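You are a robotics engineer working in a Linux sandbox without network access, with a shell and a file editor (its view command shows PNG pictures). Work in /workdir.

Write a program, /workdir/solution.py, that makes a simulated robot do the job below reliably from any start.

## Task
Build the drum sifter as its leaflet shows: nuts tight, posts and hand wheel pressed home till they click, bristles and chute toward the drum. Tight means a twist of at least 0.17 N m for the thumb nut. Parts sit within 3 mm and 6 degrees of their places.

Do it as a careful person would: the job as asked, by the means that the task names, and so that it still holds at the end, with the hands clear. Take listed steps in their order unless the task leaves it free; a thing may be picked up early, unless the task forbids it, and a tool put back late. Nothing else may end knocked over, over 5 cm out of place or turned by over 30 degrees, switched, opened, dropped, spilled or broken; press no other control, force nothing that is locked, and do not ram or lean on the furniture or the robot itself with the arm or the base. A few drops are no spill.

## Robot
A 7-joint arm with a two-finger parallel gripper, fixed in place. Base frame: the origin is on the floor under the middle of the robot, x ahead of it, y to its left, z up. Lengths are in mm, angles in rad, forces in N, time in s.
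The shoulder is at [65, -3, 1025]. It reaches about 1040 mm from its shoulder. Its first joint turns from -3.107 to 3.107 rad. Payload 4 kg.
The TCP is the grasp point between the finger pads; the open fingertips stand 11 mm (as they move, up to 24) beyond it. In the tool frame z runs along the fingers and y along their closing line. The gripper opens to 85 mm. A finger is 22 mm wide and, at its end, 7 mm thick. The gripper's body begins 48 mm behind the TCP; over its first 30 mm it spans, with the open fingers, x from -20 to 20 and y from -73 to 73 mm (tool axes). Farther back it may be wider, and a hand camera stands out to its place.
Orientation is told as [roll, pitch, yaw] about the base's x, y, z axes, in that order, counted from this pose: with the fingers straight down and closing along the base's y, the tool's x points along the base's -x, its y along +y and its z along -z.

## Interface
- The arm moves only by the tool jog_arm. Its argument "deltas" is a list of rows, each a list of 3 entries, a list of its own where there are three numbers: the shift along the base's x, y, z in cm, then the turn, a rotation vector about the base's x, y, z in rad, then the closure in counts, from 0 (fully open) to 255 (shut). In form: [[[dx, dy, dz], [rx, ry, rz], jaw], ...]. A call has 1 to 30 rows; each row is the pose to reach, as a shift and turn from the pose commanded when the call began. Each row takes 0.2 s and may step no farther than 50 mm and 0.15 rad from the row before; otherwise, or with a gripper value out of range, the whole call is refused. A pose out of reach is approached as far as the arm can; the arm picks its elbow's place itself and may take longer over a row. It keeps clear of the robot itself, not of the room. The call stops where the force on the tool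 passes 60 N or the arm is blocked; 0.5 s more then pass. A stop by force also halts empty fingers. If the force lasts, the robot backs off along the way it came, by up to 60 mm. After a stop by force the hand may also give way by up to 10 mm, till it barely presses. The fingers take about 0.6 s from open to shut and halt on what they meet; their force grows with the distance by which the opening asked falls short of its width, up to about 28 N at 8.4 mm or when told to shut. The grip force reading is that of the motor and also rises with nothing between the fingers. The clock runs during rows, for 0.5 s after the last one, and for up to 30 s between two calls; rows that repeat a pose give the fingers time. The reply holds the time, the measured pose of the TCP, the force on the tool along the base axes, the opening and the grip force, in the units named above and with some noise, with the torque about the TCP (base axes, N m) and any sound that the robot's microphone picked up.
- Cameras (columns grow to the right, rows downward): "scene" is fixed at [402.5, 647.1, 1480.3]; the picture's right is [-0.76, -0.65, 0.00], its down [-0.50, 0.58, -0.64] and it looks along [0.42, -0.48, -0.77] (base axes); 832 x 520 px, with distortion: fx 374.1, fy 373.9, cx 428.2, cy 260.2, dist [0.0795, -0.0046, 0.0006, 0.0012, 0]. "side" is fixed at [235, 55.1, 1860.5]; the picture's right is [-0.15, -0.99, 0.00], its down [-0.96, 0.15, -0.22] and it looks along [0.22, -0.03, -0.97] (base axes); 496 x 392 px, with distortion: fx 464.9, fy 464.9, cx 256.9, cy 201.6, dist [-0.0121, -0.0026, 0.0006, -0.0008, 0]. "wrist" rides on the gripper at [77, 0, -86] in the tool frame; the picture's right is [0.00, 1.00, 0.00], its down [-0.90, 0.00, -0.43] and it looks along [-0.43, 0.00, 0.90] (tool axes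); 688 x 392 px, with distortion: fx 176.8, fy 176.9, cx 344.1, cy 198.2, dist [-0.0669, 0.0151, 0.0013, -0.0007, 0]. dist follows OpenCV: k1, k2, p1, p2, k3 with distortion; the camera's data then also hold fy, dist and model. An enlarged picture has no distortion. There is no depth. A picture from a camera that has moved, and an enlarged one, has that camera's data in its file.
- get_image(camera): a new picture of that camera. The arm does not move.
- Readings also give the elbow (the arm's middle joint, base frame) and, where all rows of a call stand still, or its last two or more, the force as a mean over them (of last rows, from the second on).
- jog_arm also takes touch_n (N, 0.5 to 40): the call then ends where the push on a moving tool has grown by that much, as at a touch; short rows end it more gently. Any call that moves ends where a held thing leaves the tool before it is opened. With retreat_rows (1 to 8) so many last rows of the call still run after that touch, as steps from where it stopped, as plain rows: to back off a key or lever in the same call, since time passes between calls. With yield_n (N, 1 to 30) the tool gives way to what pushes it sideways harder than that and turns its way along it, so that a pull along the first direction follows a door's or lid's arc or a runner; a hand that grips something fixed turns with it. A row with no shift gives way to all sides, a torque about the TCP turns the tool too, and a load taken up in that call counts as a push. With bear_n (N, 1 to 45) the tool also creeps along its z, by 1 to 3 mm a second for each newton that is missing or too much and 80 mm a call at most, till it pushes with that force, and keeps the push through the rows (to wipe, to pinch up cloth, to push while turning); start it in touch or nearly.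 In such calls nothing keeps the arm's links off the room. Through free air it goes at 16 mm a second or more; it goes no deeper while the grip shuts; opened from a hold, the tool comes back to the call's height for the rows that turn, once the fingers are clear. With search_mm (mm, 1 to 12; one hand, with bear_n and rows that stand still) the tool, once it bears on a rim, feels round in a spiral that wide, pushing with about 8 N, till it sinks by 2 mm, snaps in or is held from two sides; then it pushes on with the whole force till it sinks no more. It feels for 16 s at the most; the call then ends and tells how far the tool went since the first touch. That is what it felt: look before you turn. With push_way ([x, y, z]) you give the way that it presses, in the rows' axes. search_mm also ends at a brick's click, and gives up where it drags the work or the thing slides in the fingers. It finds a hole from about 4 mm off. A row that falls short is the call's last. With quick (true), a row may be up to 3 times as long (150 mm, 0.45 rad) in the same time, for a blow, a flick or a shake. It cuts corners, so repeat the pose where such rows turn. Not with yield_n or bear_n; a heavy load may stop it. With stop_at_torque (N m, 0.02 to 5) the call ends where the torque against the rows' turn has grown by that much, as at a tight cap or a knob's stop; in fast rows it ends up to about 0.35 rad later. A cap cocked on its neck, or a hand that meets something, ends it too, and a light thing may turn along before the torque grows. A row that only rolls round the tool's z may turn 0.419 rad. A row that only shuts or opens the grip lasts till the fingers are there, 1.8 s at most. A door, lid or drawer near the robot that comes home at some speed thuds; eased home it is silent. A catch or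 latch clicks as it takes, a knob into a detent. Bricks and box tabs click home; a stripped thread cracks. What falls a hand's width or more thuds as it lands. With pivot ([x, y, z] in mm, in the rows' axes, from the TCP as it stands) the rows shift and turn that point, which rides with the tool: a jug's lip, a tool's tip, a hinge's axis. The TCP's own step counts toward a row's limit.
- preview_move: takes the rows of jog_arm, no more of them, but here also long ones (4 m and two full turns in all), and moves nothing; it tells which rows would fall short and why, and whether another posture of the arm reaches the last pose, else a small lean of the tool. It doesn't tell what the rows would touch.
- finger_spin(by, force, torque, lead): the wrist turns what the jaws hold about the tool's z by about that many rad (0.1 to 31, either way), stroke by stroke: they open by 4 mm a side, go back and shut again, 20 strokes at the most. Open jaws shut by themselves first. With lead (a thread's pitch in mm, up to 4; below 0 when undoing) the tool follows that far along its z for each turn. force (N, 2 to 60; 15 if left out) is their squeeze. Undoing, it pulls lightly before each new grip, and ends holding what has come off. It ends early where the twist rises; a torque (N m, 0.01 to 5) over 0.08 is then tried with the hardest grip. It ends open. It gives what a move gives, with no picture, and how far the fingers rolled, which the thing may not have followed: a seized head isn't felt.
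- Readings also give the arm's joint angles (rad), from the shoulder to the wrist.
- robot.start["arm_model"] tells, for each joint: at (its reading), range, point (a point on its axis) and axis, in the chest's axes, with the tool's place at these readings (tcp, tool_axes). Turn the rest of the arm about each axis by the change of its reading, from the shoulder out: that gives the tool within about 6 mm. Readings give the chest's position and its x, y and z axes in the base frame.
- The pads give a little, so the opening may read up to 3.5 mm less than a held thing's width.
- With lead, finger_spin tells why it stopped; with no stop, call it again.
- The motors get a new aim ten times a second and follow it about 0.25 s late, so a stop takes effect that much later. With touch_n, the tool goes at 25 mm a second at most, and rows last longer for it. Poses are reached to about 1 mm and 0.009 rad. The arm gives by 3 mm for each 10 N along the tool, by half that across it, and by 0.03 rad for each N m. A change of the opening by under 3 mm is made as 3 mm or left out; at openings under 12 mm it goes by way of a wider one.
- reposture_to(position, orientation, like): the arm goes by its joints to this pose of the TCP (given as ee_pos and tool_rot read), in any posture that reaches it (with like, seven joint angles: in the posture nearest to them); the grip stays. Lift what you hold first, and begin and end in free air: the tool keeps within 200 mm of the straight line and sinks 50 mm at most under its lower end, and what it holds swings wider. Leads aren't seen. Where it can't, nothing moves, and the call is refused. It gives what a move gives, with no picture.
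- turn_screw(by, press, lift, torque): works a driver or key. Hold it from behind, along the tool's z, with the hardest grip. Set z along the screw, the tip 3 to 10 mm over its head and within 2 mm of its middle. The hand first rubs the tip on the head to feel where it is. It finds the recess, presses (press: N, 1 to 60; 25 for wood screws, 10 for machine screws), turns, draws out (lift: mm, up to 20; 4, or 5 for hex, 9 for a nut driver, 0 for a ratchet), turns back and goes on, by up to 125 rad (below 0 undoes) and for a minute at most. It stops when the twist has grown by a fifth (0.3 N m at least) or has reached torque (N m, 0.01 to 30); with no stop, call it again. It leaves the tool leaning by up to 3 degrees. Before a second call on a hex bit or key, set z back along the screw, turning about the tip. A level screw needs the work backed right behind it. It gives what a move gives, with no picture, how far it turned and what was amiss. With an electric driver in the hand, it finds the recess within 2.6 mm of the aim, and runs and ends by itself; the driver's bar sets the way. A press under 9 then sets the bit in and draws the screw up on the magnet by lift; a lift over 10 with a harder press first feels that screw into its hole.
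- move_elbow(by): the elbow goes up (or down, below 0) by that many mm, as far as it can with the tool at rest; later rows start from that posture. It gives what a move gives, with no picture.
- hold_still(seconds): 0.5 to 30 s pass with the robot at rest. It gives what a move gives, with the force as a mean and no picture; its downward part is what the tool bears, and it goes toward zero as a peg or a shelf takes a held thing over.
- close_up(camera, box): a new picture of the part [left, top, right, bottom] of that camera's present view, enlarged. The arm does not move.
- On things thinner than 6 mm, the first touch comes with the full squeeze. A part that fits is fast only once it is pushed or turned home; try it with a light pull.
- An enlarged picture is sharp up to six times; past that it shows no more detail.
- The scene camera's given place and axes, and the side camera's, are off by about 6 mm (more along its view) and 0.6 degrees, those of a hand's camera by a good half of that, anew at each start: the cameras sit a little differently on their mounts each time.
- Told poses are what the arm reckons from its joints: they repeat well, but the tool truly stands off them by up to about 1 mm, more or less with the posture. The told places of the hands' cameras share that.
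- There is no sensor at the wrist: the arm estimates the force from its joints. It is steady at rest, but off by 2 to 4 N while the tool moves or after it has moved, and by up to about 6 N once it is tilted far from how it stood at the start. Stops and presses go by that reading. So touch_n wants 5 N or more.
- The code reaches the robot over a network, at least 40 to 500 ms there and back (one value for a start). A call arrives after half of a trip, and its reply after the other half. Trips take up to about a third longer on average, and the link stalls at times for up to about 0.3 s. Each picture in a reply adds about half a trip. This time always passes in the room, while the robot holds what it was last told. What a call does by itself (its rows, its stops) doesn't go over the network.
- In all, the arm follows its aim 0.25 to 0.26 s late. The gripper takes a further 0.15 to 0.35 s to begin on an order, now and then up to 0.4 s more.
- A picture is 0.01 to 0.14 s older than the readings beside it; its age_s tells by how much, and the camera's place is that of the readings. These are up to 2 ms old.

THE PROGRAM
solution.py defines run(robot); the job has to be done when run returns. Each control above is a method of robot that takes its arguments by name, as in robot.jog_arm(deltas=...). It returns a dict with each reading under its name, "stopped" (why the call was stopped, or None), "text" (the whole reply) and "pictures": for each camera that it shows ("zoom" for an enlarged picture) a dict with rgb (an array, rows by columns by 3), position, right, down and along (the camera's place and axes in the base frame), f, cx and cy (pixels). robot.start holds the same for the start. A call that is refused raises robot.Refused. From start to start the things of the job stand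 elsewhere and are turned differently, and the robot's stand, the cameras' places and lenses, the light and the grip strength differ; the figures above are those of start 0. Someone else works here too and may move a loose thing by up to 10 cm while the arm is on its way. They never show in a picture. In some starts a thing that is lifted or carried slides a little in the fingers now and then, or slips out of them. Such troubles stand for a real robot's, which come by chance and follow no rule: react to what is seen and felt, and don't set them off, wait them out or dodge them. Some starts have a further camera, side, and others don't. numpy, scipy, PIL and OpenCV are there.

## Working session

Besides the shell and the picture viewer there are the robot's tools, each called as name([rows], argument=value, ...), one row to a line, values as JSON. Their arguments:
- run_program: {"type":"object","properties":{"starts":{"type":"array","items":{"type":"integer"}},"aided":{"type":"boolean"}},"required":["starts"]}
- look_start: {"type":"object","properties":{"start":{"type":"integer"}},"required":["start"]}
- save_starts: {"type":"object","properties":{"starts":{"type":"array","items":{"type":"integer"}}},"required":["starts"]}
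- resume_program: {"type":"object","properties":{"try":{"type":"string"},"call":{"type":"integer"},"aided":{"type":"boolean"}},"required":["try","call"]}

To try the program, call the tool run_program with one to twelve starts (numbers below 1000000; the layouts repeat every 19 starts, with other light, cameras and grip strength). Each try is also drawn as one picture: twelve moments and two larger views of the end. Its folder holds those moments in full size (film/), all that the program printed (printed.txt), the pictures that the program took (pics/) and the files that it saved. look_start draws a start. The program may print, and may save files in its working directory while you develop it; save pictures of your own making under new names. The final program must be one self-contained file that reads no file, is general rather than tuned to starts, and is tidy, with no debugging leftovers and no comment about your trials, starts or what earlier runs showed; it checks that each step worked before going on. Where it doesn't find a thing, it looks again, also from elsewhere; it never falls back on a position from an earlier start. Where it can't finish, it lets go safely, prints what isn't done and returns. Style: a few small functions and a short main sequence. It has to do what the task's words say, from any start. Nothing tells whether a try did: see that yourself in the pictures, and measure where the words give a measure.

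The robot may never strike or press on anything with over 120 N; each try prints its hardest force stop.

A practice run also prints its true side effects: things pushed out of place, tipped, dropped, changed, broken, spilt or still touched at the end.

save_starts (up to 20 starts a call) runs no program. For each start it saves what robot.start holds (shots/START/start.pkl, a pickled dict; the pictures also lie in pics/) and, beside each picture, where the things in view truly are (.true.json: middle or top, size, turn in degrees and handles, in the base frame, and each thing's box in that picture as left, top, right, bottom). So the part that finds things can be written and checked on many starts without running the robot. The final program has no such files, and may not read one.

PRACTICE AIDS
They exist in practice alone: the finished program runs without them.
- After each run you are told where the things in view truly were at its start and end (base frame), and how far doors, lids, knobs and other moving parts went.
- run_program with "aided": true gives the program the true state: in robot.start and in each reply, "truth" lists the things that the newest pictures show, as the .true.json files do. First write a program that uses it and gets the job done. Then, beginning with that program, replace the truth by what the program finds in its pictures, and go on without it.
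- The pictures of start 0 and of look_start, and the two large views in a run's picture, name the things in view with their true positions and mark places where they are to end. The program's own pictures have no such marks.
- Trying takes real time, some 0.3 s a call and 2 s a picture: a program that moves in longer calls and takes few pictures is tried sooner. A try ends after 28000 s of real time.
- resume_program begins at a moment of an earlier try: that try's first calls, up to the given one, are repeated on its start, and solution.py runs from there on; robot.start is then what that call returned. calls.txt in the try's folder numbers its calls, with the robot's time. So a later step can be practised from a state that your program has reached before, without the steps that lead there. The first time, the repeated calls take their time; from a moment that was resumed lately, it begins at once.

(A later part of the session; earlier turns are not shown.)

run_program(starts=[13,14,1,4,6], aided=true)

```text
start 13: the program ran to its end; ended at 554 s after 248 calls; force stops 0; side effects: none; picture: runs/019_start13/film.png
truly, at the start (base frame, mm): long catch pan middle [341.0, 145.0, 755.0], turned 85.0 degrees; short catch pan middle [325.0, 28.0, 755.0], turned -89.0 degrees; drum stand middle [555.0, 405.0, 799.0], turned -90.0 degrees; axle keeper middle [675.0, 298.0, 746.0], turned 167.0 degrees; drum stand middle [555.0, 355.0, 799.0], turned -90.0 degrees; axle keeper middle [528.0, 453.0, 746.0], turned -80.0 degrees; mesh drum middle [324.0, -211.0, 802.0], turned 179.0 degrees; drum brush middle [502.0, -206.0, 758.0], turned -90.0 degrees; feed hopper middle [327.0, 349.0, 787.0], turned 16.0 degrees; thumb nut middle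 [665.0, 382.0, 747.0], turned 47.0 degrees; thumb nut middle [753.0, 396.0, 747.0], turned -80.0 degrees; thumb nut middle [494.0, 250.0, 756.0], turned 146.0 degrees; thumb nut middle [643.0, 99.0, 747.0], turned -88.0 degrees; hand wheel middle [753.0, -288.0, 752.0], turned -108.0 degrees; metal post middle [608.0, -155.0, 824.0], turned -90.0 degrees; metal post middle [608.0, -205.0, 824.0], turned -90.0 degrees
truly, at the end (base frame, mm): long catch pan middle [341.0, 145.0, 755.0], turned 85.0 degrees; short catch pan middle [325.0, 28.0, 755.0], turned -89.0 degrees; drum stand middle [555.0, 405.0, 799.0], turned -90.0 degrees; axle keeper middle [675.0, 298.0, 746.0], turned 167.0 degrees; drum stand middle [555.0, 355.0, 799.0], turned -90.0 degrees; axle keeper middle [528.0, 453.0, 746.0], turned -80.0 degrees; mesh drum middle [324.0, -211.0, 802.0], turned 179.0 degrees; drum brush middle [579.0, 44.0, 905.0], turned -90.0 degrees; feed hopper middle [526.0, 152.0, 907.0], turned -90.0 degrees; thumb nut middle [665.0, 382.0, 747.0], turned 47.0 degrees; thumb nut middle [753.0, 396.0, 747.0], turned -80.0 degrees; thumb nut middle [494.0, 250.0, 756.0], turned 146.0 degrees; thumb nut middle [643.0, 99.0, 747.0], turned -88.0 degrees; hand wheel middle [753.0, -288.0, 752.0], turned -108.0 degrees; metal post middle [593.0, 105.0, 833.0], turned 104.0 degrees; metal post middle [585.0, 165.0, 833.0], turned -71.0 degrees
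robot s 554 real 598

start 14: the program ran to its end; ended at 835 s after 401 calls; force stops 0; side effects: none; picture: runs/019_start14/film.png
truly, at the start (base frame, mm): long catch pan middle [402.0, 251.0, 755.0], turned 8.0 degrees; short catch pan middle [379.0, 135.0, 755.0], turned -103.0 degrees; drum stand middle [589.0, 521.0, 799.0], turned -87.0 degrees; axle keeper middle [532.0, 593.0, 746.0], turned 121.0 degrees; drum stand middle [592.0, 471.0, 799.0], turned -87.0 degrees; axle keeper middle [688.0, 365.0, 746.0], turned -176.0 degrees; mesh drum middle [383.0, -118.0, 802.0], turned -171.0 degrees; drum brush middle [556.0, -134.0, 758.0], turned -95.0 degrees; feed hopper middle [408.0, 567.0, 761.0], turned -168.0 degrees; thumb nut middle [532.0, 422.0, 756.0], turned -84.0 degrees; thumb nut middle [771.0, 423.0, 747.0], turned 100.0 degrees; thumb nut middle [695.0, 191.0, 747.0], turned 73.0 degrees; thumb nut middle [478.0, 423.0, 756.0], turned -22.0 degrees; hand wheel middle [528.0, -252.0, 761.0], turned 25.0 degrees; metal post middle [666.0, -93.0, 824.0], turned -95.0 degrees; metal post middle [662.0, -143.0, 824.0], turned -95.0 degrees
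truly, at the end (base frame, mm): long catch pan middle [402.0, 251.0, 755.0], turned 8.0 degrees; short catch pan middle [379.0, 135.0, 755.0], turned -103.0 degrees; drum stand middle [589.0, 521.0, 799.0], turned -87.0 degrees; axle keeper middle [532.0, 593.0, 746.0], turned 121.0 degrees; drum stand middle [592.0, 471.0, 799.0], turned -87.0 degrees; axle keeper middle [688.0, 365.0, 746.0], turned -176.0 degrees; mesh drum middle [383.0, -118.0, 802.0], turned -171.0 degrees; drum brush middle [629.0, 144.0, 905.0], turned -90.0 degrees; feed hopper middle [575.0, 252.0, 907.0], turned -90.0 degrees; thumb nut middle [532.0, 422.0, 756.0], turned -84.0 degrees; thumb nut middle [771.0, 423.0, 747.0], turned 100.0 degrees; thumb nut middle [695.0, 191.0, 747.0], turned 73.0 degrees; thumb nut middle [478.0, 423.0, 756.0], turned -22.0 degrees; hand wheel middle [528.0, -252.0, 761.0], turned 25.0 degrees; metal post middle [643.0, 85.0, 833.0], turned -59.0 degrees; metal post middle [515.0, 265.0, 833.0], turned -111.0 degrees
robot s 835 real 783

start 1: the program ran to its end; ended at 543 s after 231 calls; force stops 0; side effects: none; picture: runs/019_start1/film.png
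truly, at the start (base frame, mm): long catch pan middle [360.0, 275.0, 755.0], turned -90.0 degrees; short catch pan middle [371.0, 136.0, 755.0], turned -178.0 degrees; drum stand middle [555.0, 555.0, 799.0], turned -90.0 degrees; axle keeper middle [643.0, 657.0, 746.0], turned -109.0 degrees; drum stand middle [555.0, 505.0, 799.0], turned -90.0 degrees; axle keeper middle [535.0, 647.0, 746.0], turned 139.0 degrees; mesh drum middle [356.0, -77.0, 802.0], turned 180.0 degrees; drum brush middle [457.0, -55.0, 756.0], turned 92.0 degrees; feed hopper middle [330.0, 437.0, 787.0], turned 8.0 degrees; thumb nut middle [396.0, 383.0, 750.0], turned 157.0 degrees; thumb nut middle [423.0, 457.0, 756.0], turned 36.0 degrees; thumb nut middle [737.0, 504.0, 747.0], turned -140.0 degrees; thumb nut middle [486.0, 442.0, 756.0], turned -122.0 degrees; hand wheel middle [715.0, -75.0, 752.0], turned 180.0 degrees; metal post middle [608.0, -5.0, 824.0], turned -90.0 degrees; metal post middle [608.0, -55.0, 824.0], turned -90.0 degrees
truly, at the end (base frame, mm): long catch pan middle [360.0, 275.0, 755.0], turned -90.0 degrees; short catch pan middle [371.0, 136.0, 755.0], turned -178.0 degrees; drum stand middle [555.0, 555.0, 799.0], turned -90.0 degrees; axle keeper middle [643.0, 657.0, 746.0], turned -109.0 degrees; drum stand middle [555.0, 505.0, 799.0], turned -90.0 degrees; axle keeper middle [535.0, 647.0, 746.0], turned 139.0 degrees; mesh drum middle [356.0, -77.0, 802.0], turned 180.0 degrees; drum brush middle [457.0, -55.0, 756.0], turned 91.0 degrees; feed hopper middle [330.0, 437.0, 787.0], turned 8.0 degrees; thumb nut middle [396.0, 383.0, 750.0], turned 157.0 degrees; thumb nut middle [423.0, 457.0, 756.0], turned 36.0 degrees; thumb nut middle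 [737.0, 504.0, 747.0], turned -140.0 degrees; thumb nut middle [486.0, 442.0, 756.0], turned -122.0 degrees; hand wheel middle [715.0, -75.0, 752.0], turned 180.0 degrees; metal post middle [593.0, 135.0, 833.0], turned 24.0 degrees; metal post middle [465.0, 315.0, 833.0], turned 25.0 degrees
Not done: the brush and all after it.
robot s 543 real 589

start 4: the program ran to its end; ended at 1712 s after 622 calls; force stops 0; side effects: none; picture: runs/019_start4/film.png
truly, at the start (base frame, mm): long catch pan middle [404.0, 204.0, 755.0], turned -89.0 degrees; short catch pan middle [389.0, 82.0, 755.0], turned -89.0 degrees; drum stand middle [606.0, 488.0, 799.0], turned -93.0 degrees; axle keeper middle [710.0, 462.0, 746.0], turned -157.0 degrees; drum stand middle [604.0, 439.0, 799.0], turned -93.0 degrees; axle keeper middle [487.0, 380.0, 755.0], turned 171.0 degrees; mesh drum middle [375.0, -143.0, 802.0], turned -179.0 degrees; drum brush middle [552.0, -101.0, 758.0], turned -90.0 degrees; feed hopper middle [375.0, 431.0, 787.0], turned 14.0 degrees; thumb nut middle [457.0, 532.0, 751.0], turned 28.0 degrees; thumb nut middle [549.0, 394.0, 756.0], turned -128.0 degrees; thumb nut middle [526.0, 452.0, 756.0], turned -27.0 degrees; thumb nut middle [625.0, 552.0, 747.0], turned -124.0 degrees; hand wheel middle [820.0, -162.0, 752.0], turned 172.0 degrees; metal post middle [658.0, -49.0, 824.0], turned -90.0 degrees; metal post middle [658.0, -99.0, 824.0], turned -90.0 degrees
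truly, at the end (base frame, mm): long catch pan middle [576.0, 181.0, 773.0], turned -90.0 degrees; short catch pan middle [576.0, 75.0, 773.0], turned 89.0 degrees; drum stand middle [575.0, 265.0, 808.0], turned -90.0 degrees; axle keeper middle [575.0, 265.0, 864.0], turned 90.0 degrees; drum stand middle [575.0, 25.0, 808.0], turned -90.0 degrees; axle keeper middle [574.0, 25.0, 864.0], turned 90.0 degrees; mesh drum middle [575.0, 133.0, 852.0], turned 180.0 degrees; drum brush middle [552.0, -101.0, 758.0], turned -90.0 degrees; feed hopper middle [375.0, 431.0, 787.0], turned 14.0 degrees; thumb nut middle [403.0, 204.0, 751.0], turned 15.0 degrees; thumb nut middle [549.0, 265.0, 877.0], turned 167.0 degrees; thumb nut middle [603.0, 265.0, 877.0], turned 16.0 degrees; thumb nut middle [547.0, 25.0, 877.0], turned 149.0 degrees; hand wheel middle [820.0, -162.0, 752.0], turned 172.0 degrees; metal post middle [658.0, -49.0, 824.0], turned -90.0 degrees; metal post middle [658.0, -99.0, 824.0], turned -90.0 degrees
Not done: the nut and all after it.
robot s 1712 real 1755

start 6: the program ran to its end; ended at 2187 s after 790 calls; force stops 0; side effects: none; picture: runs/019_start6/film.png
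truly, at the start (base frame, mm): long catch pan middle [350.0, 176.0, 755.0], turned -97.0 degrees; short catch pan middle [346.0, 42.0, 755.0], turned -98.0 degrees; drum stand middle [555.0, 455.0, 799.0], turned -90.0 degrees; axle keeper middle [390.0, 526.0, 746.0], turned -90.0 degrees; drum stand middle [555.0, 405.0, 799.0], turned -90.0 degrees; axle keeper middle [440.0, 298.0, 755.0], turned 2.0 degrees; mesh drum middle [310.0, -184.0, 802.0], turned -179.0 degrees; drum brush middle [510.0, -152.0, 758.0], turned -88.0 degrees; feed hopper middle [278.0, 364.0, 763.0], turned -65.0 degrees; thumb nut middle [655.0, 351.0, 747.0], turned -143.0 degrees; thumb nut middle [641.0, 222.0, 747.0], turned 70.0 degrees; thumb nut middle [687.0, 402.0, 747.0], turned -128.0 degrees; thumb nut middle [337.0, 481.0, 747.0], turned -166.0 degrees; hand wheel middle [451.0, -276.0, 752.0], turned 143.0 degrees; metal post middle [614.0, -98.0, 824.0], turned -88.0 degrees; metal post middle [616.0, -148.0, 824.0], turned -88.0 degrees
truly, at the end (base frame, mm): long catch pan middle [526.0, 131.0, 773.0], turned -90.0 degrees; short catch pan middle [525.0, 24.0, 773.0], turned 90.0 degrees; drum stand middle [526.0, -26.0, 808.0], turned -90.0 degrees; axle keeper middle [526.0, 214.0, 864.0], turned -90.0 degrees; drum stand middle [526.0, 215.0, 808.0], turned -90.0 degrees; axle keeper middle [525.0, -26.0, 864.0], turned -90.0 degrees; mesh drum middle [526.0, 84.0, 852.0], turned -180.0 degrees; drum brush middle [581.0, 95.0, 905.0], turned -90.0 degrees; feed hopper middle [525.0, 202.0, 907.0], turned -90.0 degrees; thumb nut middle [498.0, -25.0, 877.0], turned 61.0 degrees; thumb nut middle [553.0, 214.0, 877.0], turned -85.0 degrees; thumb nut middle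 [552.0, -26.0, 877.0], turned -46.0 degrees; thumb nut middle [499.0, 215.0, 877.0], turned 85.0 degrees; hand wheel middle [526.0, -59.0, 852.0], turned 0.0 degrees; metal post middle [593.0, 34.0, 833.0], turned 16.0 degrees; metal post middle [593.0, 154.0, 833.0], turned -22.0 degrees
robot s 2187 real 2282
```

```bash
cd /workdir; ./sm.sh 019_start{13,14,1,4,6}
```

```text
== 019_start13   554 real 598 cpu 132 MB 533 | robot s 554 real 598 
 | 122 post: @ s2 snap | 195 post: @ s2 snap | 243 post: @ s2 snap | 287 post: @ s2 snap | 332 brush: @ s0 [0.5 -0.5 0.00] Tbrush 579 44 905 0 hopper 327 349 787 0 | 376 hopper: @ s1 [0.2 0.9 0.00] Tbrush 579 44 905 0 hopper 526 152 907 1 Tbrush 579 44 905 0 hopper 526 152 907 1 Tbrush 579 44 905 0 hopper 526 152 907 1 Tbrush 579 44 905 0 hopper 526 152 907 1 Tbrush 579 44 905 0 hopper 526 152 907 1
== 019_start14   835 real 783 cpu 151 MB 507 | robot s 835 real 783 
 | 122 post: @ LOST low0.29 wide0.43 @ p1010 p98 g83 PARK s6 wide0.47 @ s2 snap | 312 post: @ s2 snap | 358 post: @ s3 snap | 402 post: @ s1 snap | 444 brush: @ LOST wide0.67 @ LOST @ s13 feel s0 [3.3 -1.1 0.05] Tbrush 629 145 905 0 hopper 408 567 761 29 s-1 [1.3 -0.7 0.00] Tbrush 629 144 905 1 hopper 408 567 761 29 | 606 hopper: @ trk trk H trk s-0 [1.8 -0.6 0.15] Tbrush 629 144 905 1 hopper 576 252 906 8 s2 [2.0 0.4 0.09] Tbrush 629 144 905 1 hopper 575 252 907 5 Tbrush 629 144 905 1 hopper 575 252 907 5 Tbrush 629 144 905 1 hopper 575 252 907 5 Tbrush 629 144 905 1 hopper 575 252 907 5 Tbrush 629 144 905 1 hopper 575 252 907 5
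== 019_start1   543 real 589 cpu 141 MB 514 | Not done: the brush and all after it. robot s 543 real 589 
 | 120 post: low0.34 @ s1 snap | 196 post: @ s2 snap | 244 post: low0.35 @ s2 snap | 288 post: @ s3 snap | 330 brush: @ p1010 p1050 @ p1010 p1050 @ p1010 p1050 @ p1010 p1050 @ p1010 p1050 @ p1010 p1050 @ p1010 p1050 @ p1010 p1050 @ p1010 p1050 @ p1010 p1050 Tbrush 457 -55 756 19 hopper 330 437 787 0 Tbrush 457 -55 756 19 hopper 330 437 787 0 Tbrush 457 -55 756 19 hopper 330 437 787 0 Tbrush 457 -55 756 19 hopper 330 437 787 0
== 019_start4  1712 real 1755 cpu 173 MB 509 | Not done: the nut and all after it. robot s 1712 real 1755 
 | 96 long: @ s1 [0.9 -0.7 0.00] Tbrush 552 -101 758 0 hopper 375 431 787 0 | 166 short: @ s1 [1.2 0.0 0.01] Tbrush 552 -101 758 0 hopper 375 431 787 0 | 216 stand: @ s111 feel s1 [0.7 -0.3 0.00] Tbrush 552 -101 758 0 hopper 375 431 787 0 | 271 stand: @ H s124 feel s122 feel s108 s124 feel s-1 [0.2 -0.1 0.00] Tbrush 552 -101 758 0 hopper 375 431 787 0 | 369 drum: @ s1 [1.4 0.6 0.00] Tbrush 552 -101 758 0 hopper 375 431 787 0 | 411 keeper: @ @ s10 feel s-0 [1.2 0.4 0.00] Tbrush 552 -101 758 0 hopper 375 431 787 0 | 493 keeper: @ p1010 PARK s3 @ s0 [0.5 0.4 0.01] Tbrush 552 -101 758 0 hopper 375 431 787 0 | 570 nut: @ LOST @ s6 r14 r16 r8! | 815 nut: @ s6 r16 r16 r7! | 1031 nut: @ p1000 PARK s4 @ trk s6 r16 r16 r6! | 1277 nut: @ p1020 p40 g35 PARK s3 @ p1020 p36 g35 PARK s2 @ p1020 p35 g35 PARK s2 @ p1020 p36 g35 PARK s3 @ p1020 p36 g35 PARK s2 @ p1020 p37 g35 PARK s2 @ p1020 p36 g35 PARK s3 @ p1020 p37 g35 PARK s2 @ p1020 p36 g35 PARK s2 @ p1020 p37 g35 PARK s2 Tbrush 552 -101 758 0 hopper 375 431 787 0 Tbrush 552 -101 758 0 hopper 375 431 787 0 Tbrush 552 -101 758 0 hopper 375 431 787 0 Tbrush 552 -101 758 0 hopper 375 431 787 0
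== 019_start6  2187 real 2282 cpu 233 MB 531 | robot s 2187 real 2282 
 | 102 long: @ s-2 [0.9 -0.0 0.00] Tbrush 510 -152 758 0 hopper 278 364 763 31 | 172 short: @ s-0 [0.6 0.1 0.01] Tbrush 510 -152 758 0 hopper 278 364 763 31 | 216 stand: @ s111 feel s1 [0.6 -0.3 0.01] Tbrush 510 -152 758 0 hopper 278 364 763 31 | 272 stand: @ s-0 [0.5 -0.8 0.01] Tbrush 510 -152 758 0 hopper 278 364 763 31 | 323 drum: @ s1 @ s-4 @ trk low0.03 wide0.07 low0.09 trk s0 trk [0.9 1.4 0.01] Tbrush 510 -152 758 0 hopper 278 364 763 31 | 467 keeper: @ s1 [0.8 0.2 0.01] Tbrush 510 -152 758 0 hopper 278 364 763 31 | 508 keeper: @ s10 feel s-1 [0.9 0.2 0.01] Tbrush 510 -152 758 0 hopper 278 364 763 31 | 553 nut: @ trk low0.18 wide0.18 low0.15 trk s6 r16 r16 r7! | 802 nut: @ s5 r16 r16 r7! | 1033 nut: @ trk low0.18 wide0.19 low0.18 trk s6 r17 r16 r6! | 1275 nut: @ p1000 PARK s3 @ trk low0.19 wide0.19 low0.19 trk s7 r15 r16 r8! | 1575 wheel: @ trk low0.17 wide0.18 low0.18 trk s20 snap feel s2 | 1661 post: @ s1 snap | 1709 post: @ trk low0.15 wide0.16 low0.15 trk s2 snap | 1778 post: low0.30 wide0.55 @ s1 snap | 1833 post: @ s1 snap | 1874 brush: @ @ trk low0.18 wide0.15 low0.18 trk s4 feel s-2 trk [2.4 -0.7 0.00] Tbrush 581 95 905 0 hopper 278 364 763 31 | 1991 hopper: @ trk low0.12 wide0.14 low0.11 trk s1 trk [0.4 0.7 0.03] Tbrush 581 95 905 0 hopper 525 202 907 2 Tbrush 581 95 905 0 hopper 525 202 907 2 Tbrush 581 95 905 0 hopper 525 202 907 2 Tbrush 581 95 905 0 hopper 525 202 907 2 Tbrush 581 95 905 0 hopper 525 202 907 2
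```

View /workdir/runs/019_start6/film.png

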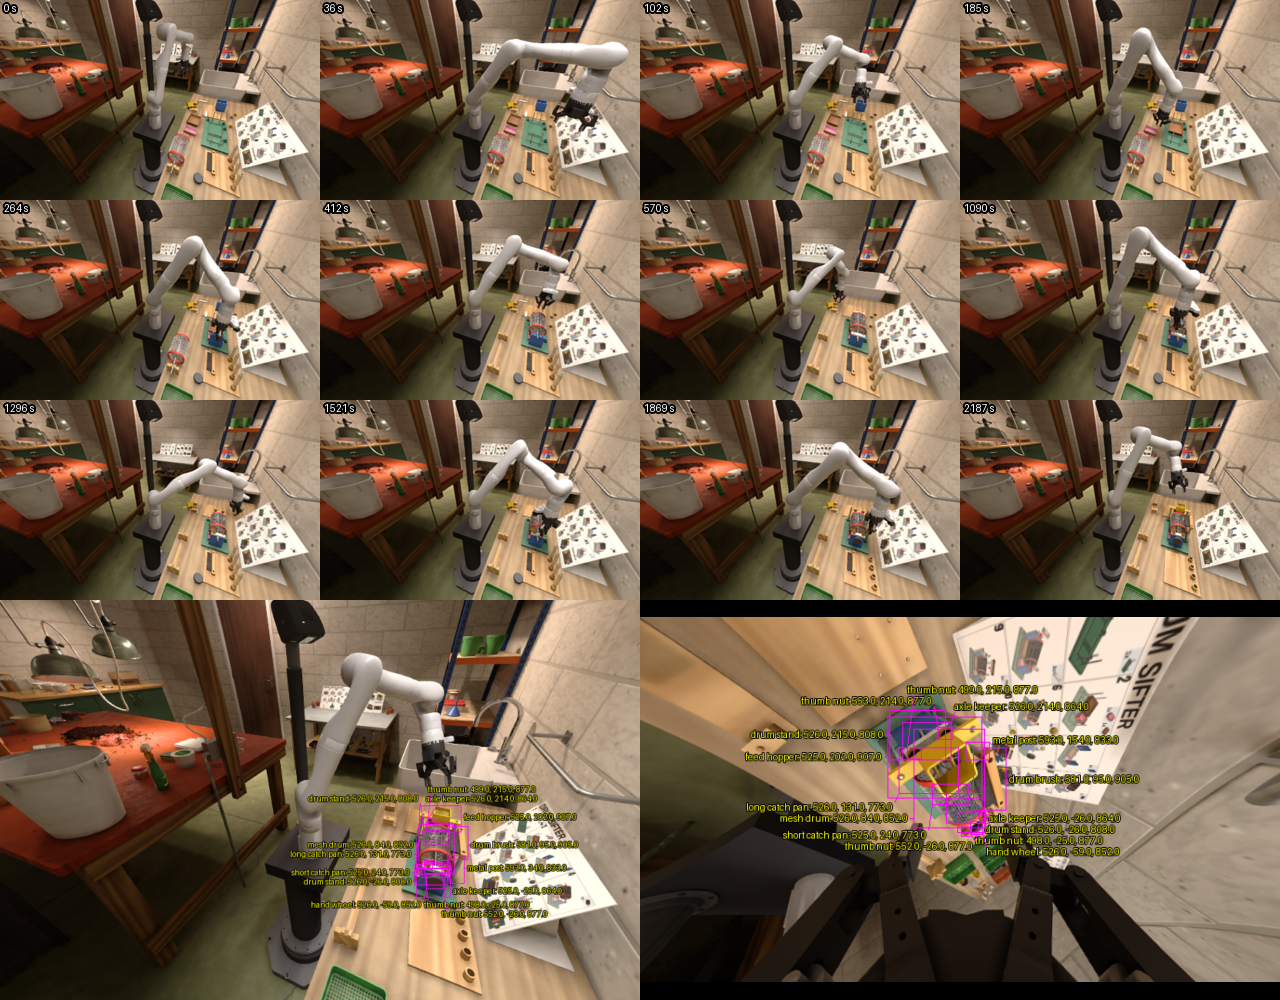

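```bash
cd /workdir; ls; wc -l src/*; cat build.sh; cat src/10_head.py src/20_shapes.py
```

```text
build.sh
dev
lg.sh
pics
runs
shots
sm.sh
solution.py
src
start0
sv
tt.py
   71 src/10_head.py
  143 src/20_shapes.py
  179 src/30_view.py
  158 src/40_find.py
  122 src/50_arm.py
  248 src/60_bench.py
  117 src/70_plan.py
  233 src/80_job.py
 1271 total
#!/bin/bash
# usage: build.sh [extra python appended] ; build.sh final
cd /workdir
if [ "$1" = final ]; then cat src/*.py | grep -v '# dev$' > solution.py; else cat src/*.py dev/debug.py > solution.py; echo "$1" >> solution.py; fi
python3 -c "import time;t=time.time();import solution;print('ok',round(time.time()-t,1),'s',len(open('solution.py').readlines()),'lines')"
"""Builds the drum sifter. Lengths are in mm, angles in rad, poses are 4 x 4 matrices."""
import re
from collections import namedtuple
from functools import cached_property, lru_cache

import cv2
import numpy as np
from numpy import pi
from numpy.linalg import inv, norm
from scipy.spatial import KDTree
from scipy.spatial.transform import Rotation

RANDOM = np.random.default_rng(0)
UP = np.array([0, 0, 1.0])


# ---------------------------------------------------------------- poses

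def nudge(step):
    """The pose, or stack of poses, made of a shift and a rotation vector."""
    step = np.asarray(step, float)
    T = np.zeros(step.shape[:-1] + (4, 4))
    T.reshape(-1, 4, 4)[:, :3, :3] = Rotation.from_rotvec(step[..., 3:].reshape(-1, 3)).as_matrix()
    T[..., :3, 3], T[..., 3, 3] = step[..., :3], 1
    return T


def shift(x=0, y=0, z=0):
    return nudge([x, y, z, 0, 0, 0])


def turn(x=0, y=0, z=0):
    return nudge([0, 0, 0, x, y, z])


def steps_about(axis, count):
    """A full circle of turns about x, y or z."""
    return nudge(np.outer(np.arange(count) * 2 * pi / count, np.eye(6)[3 + 'xyz'.index(axis)]))


def product(first, second):
    """Each pose of one stack followed by each of another."""
    return (np.reshape(first, (-1, 1, 4, 4)) @ np.reshape(second, (-1, 4, 4))).reshape(-1, 4, 4)


def rotvec(T):
    return Rotation.from_matrix(T[..., :3, :3]).as_rotvec()


def apply(T, points):
    return np.asarray(points) @ T[:3, :3].T + T[:3, 3]


def place_of(poses, point=(0, 0, 0)):
    """Where a point of a frame, or of each in a stack, lies."""
    return poses[..., :3, :3] @ np.asarray(point, float) + poses[..., :3, 3]


def unit(v):
    return v / (norm(v, axis=-1, keepdims=True) + 1e-12)


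def swing(a, b):
    """The shortest turn that takes direction a to direction b."""
    axis = np.cross(a, b)
    return turn(*unit(axis + [1e-9, 0, 0]) * np.arctan2(norm(axis), np.dot(a, b)))


def about(frame, motion):
    """A motion given in the axes of a frame, as seen from outside."""
    return frame @ motion @ inv(frame)


# ---------------------------------------------------------------- shapes: each loft is a stack of rings

def lathe(profile, x=0, y=0, sides=24):
    a = np.arange(sides) * 2 * pi / sides
    return np.array([np.c_[x + r * np.cos(a), y + r * np.sin(a), np.full(sides, z)] for r, z in profile])


def tub(profile, x=0, y=0):
    """Rounded rectangles: half length, half width, corner radius, height."""
    arc = np.linspace(0, 1, 5 if any(row[2] for row in profile) else 1)
    corners = [(1, 1), (-1, 1), (-1, -1), (1, -1)]
    return np.array([[(x + sx * (hx - r) + r * np.cos(a), y + sy * (hy - r) + r * np.sin(a), z)
                      for k, (sx, sy) in enumerate(corners) for a in (k + arc) * pi / 2] for hx, hy, r, z in profile])


def block(x0, x1, y0, y1, z0, z1):
    hx, hy = (x1 - x0) / 2, (y1 - y0) / 2
    return tub([(0, 0, 0, z0), (hx, hy, 0, z0), (hx, hy, 0, z1), (0, 0, 0, z1)], x0 + hx, y0 + hy)


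def bore(x, y, radius, bottom, top):
    """The two mouths of a hole along z."""
    return [lathe([(radius + 0.1, top), (radius, top), (radius, top - 0.3)], x, y, 16),
            lathe([(radius, bottom + 0.3), (radius, bottom), (radius + 0.1, bottom)], x, y, 16)]


def quads_of(loft):
    following = np.roll(loft, -1, 1)
    return np.stack([loft[:-1], following[:-1], following[1:], loft[1:]], 2)


def areas(quads):
    """Outward normals, as long as the quads are large."""
    return np.cross(quads[..., 2, :] - quads[..., 0, :], quads[..., 3, :] - quads[..., 1, :]) / 2


def folds(loft):
    """Where two quads meet: both ends and both normals."""
    n = unit(areas(quads_of(loft)))
    return np.concatenate([np.stack([loft[1:-1], np.roll(loft, -1, 1)[1:-1], n[:-1], n[1:]], 2).reshape(-1, 4, 3),
                           np.stack([loft[:-1], loft[1:], np.roll(n, 1, 1), n], 2).reshape(-1, 4, 3)])


def scatter(lofts, count):
    """Random points on the surface, and the normals there."""
    quads = np.concatenate([quads_of(loft).reshape(-1, 4, 3) for loft in lofts])
    size = norm(areas(quads), axis=1)
    q = quads[RANDOM.choice(len(quads), count, p=size / size.sum())]
    s, t = RANDOM.random((2, count, 1))
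    return (1 - t) * ((1 - s) * q[:, 0] + s * q[:, 1]) + t * ((1 - s) * q[:, 3] + s * q[:, 2]), unit(areas(q))


class Shape:
    """A rigid shape. Painted lofts have its colour, bare ones only show edges, dull ones only take up room.

    A shiny shape has its colour only where it faces up. One that tips may lie on any of its sides.
    """

    def __init__(self, colour, painted, bare=(), dull=(), tips=True, shiny=False):
        self.colour, self.tips, self.least_up = colour, tips, 0.7 if shiny else -2
        lofts = [*painted, *bare, *dull]
        self.quads = np.concatenate([quads_of(loft).reshape(-1, 4, 3) for loft in lofts])
        self.walls = self.quads[norm(areas(self.quads), axis=1) > 100]
        self.paint, self.paint_normal = np.hstack([scatter([loft], 60) for loft in painted]) if shiny else scatter(painted, 80)
        self.patch = 15 if shiny else np.ptp(self.paint, axis=0).max()
        self._sample_edges(painted, bare)
        corners = self.quads.reshape(-1, 3)
        self.centre = (corners.min(0) + corners.max(0)) / 2
        self.radius = norm(corners - self.centre, axis=1).max()
        self.corners = np.unique(corners.round(1), axis=0)
        skin = scatter(lofts, int(min(norm(areas(self.quads), axis=1).sum() / 25, 3000)))[0]
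        self.cloud = np.concatenate([skin, self.corners, self.edge[self.sharp]])

    def _sample_edges(self, painted, bare):
        """Points along the folds, with their direction and the normals of the two faces that meet there."""
        coloured = np.concatenate([folds(loft) for loft in painted])
        rows = np.concatenate([coloured] + [folds(loft) for loft in bare])
        length, flat = norm(rows[:, 1] - rows[:, 0], axis=1), (rows[:, 2] * rows[:, 3]).sum(1)
        counts = np.ceil(length / max(2, np.ptp(self.quads) / 50)).astype(int) * (length > 0.5) * (flat < 0.9999)
        index = np.arange(len(rows)).repeat(counts)
        rows, share = rows[index], np.concatenate([(np.arange(n) + 0.5) / n for n in counts if n])[:, None]
        self.edge, self.tangent = rows[:, 0] + share * (rows[:, 1] - rows[:, 0]), unit(rows[:, 1] - rows[:, 0])
        self.normals, self.sharp, self.painted = rows[:, 2:], flat[index] < 0.8, index < len(coloured)
        chance = np.where(self.sharp, 1, 0.4)
        self.few = RANDOM.choice(len(chance), 160, p=chance / chance.sum())


def middles(shape, poses):
    return place_of(poses, shape.centre)


def pan_shape(colour, hx):
    return Shape(colour, [tub([(0, 0, 0, 0), (hx - 4, 46, 6, 0), (hx, 50, 6, 30), (hx - 2.5, 47.5, 3.5, 30),
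                               (hx - 6.2, 43.8, 3.5, 2.5), (0, 0, 0, 2.5)])])


def stand_shape():
    outline = [(-40, 0), (40, 0), (40, 100), (7.5, 100), (4.5, 97), (4.5, 90),
               (-4.5, 90), (-4.5, 97), (-7.5, 100), (-40, 100)]
    slab = np.array([[(x, k * y, 50 + k * (z - 50)) for y, z in outline]
                     for x, k in [(-9, 0), (-9, 1), (9, 1), (9, 0)]])
    return Shape('blue', [slab], bore(0, -27, 4, 0, 100) + bore(0, 27, 4, 0, 100))


def drum_shape():
    """The axle lies along x, with its long end ahead."""
    def along_x(profile, sides=24):
        return apply(turn(y=pi / 2), lathe(profile, sides=sides))
    rings = [along_x([(47, a + 1), (47, a), (52, a), (52, a + 12), (47, a + 12), (47, a + 11)], 48) for a in (-75, 63)]
    axle = [along_x([(0, -136), (4, -136), (4, -78)]), along_x([(4, 78), (4, 158), (2.5, 160), (0, 160)])]
    collars = [along_x([(4, a - 3), (8, a - 3), (8, a + 3), (4, a + 3)]) for a in (-106, 106, 138)]
    return Shape('red', rings, axle + collars, [along_x([(49, -63), (49, 63)])])


def hopper_shape():
    box = tub([(25.5, 26.5, 2.5, -2), (28, 29, 5, -2), (28, 29, 5, 39), (25.5, 26.5, 2.5, 39), (25.5, 26.5, 2.5, 5)])
    chute = apply(shift(0, 0, -10) @ turn(y=pi / 4), block(0, 34, -14, 14, -7, 7))
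    return Shape('yellow', [box, block(-23, -1, -72, 72, -10, -3)],
                 bore(-12, -60, 5, -10, -3) + bore(-12, 60, 5, -10, -3), [chute])


PLATE, ROD_TIP = 18, 142.5
RODS = [(x, y) for x in (-120, 120) for y in (-27, 27)]
SOCKETS = [(-120, 60), (-120, -60), (-60, 68), (60, 68)]
FRAMES = [(-36, 61), (70, 29)]
BASE = Shape('teal', [block(-149.5, 149.5, -84.25, 84.25, 0, PLATE)],
             [lathe([(11, PLATE), (11, 34), (7.25, 34), (7.25, 33.7)], x, y) for x, y in SOCKETS]
             + [lathe([(3, PLATE), (3, ROD_TIP - 1.5), (2, ROD_TIP), (0, ROD_TIP)], x, y, 12) for x, y in RODS]
             + [tub([(hx + 2, 51, 0, PLATE), (hx + 2, 51, 0, 23), (hx, 49, 0, 23), (hx, 49, 0, PLATE)], x) for x, hx in FRAMES],
             tips=False)
LONG_PAN, SHORT_PAN = pan_shape('brown', 62), pan_shape('pink', 30)
STAND, DRUM, HOPPER = stand_shape(), drum_shape(), hopper_shape()
KEEPER = Shape('white', [block(-9, 9, -40, 40, 0, 12)], bore(0, -27, 4, 0, 12) + bore(0, 27, 4, 0, 12))
NUT = Shape('yellow', [lathe([(3.2, 0.3), (3.2, 0), (6.5, 0), (6.5, 5), (11.6, 5), (11.6, 15), (3.2, 15), (3.2, 14.7)])])
WHEEL = Shape('black', [lathe([(0, 0), (9, 0), (9, 7), (22, 7), (24, 9), (24, 23), (22, 25), (0, 25)])])
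POST = Shape('grey', [lathe([(7, 137.4), (7, 138), (4, 138), (4, 146.5), (2, 150), (0, 150)]),
                      lathe([(0, 0), (7, 0), (7, 137.4)])], shiny=True)
BRUSH = Shape('black', [block(-55, 55, -35, -9, 6.5, 11.5)],
              [block(-74, 74, -9, 9, 0, 18)] + bore(-60, 0, 4.7, 0, 18) + bore(60, 0, 4.7, 0, 18))
SHEET = tub([(0, 0, 0, 0), *[(210, 0.5, 0, z) for z in np.linspace(0, 297, 16)], (0, 0, 0, 297)])
LEAFLET = Shape('white', [apply(turn(x=-pi / 6), SHEET)], dull=[block(-212, 212, 3, 200, 0, 1)], tips=False)
```

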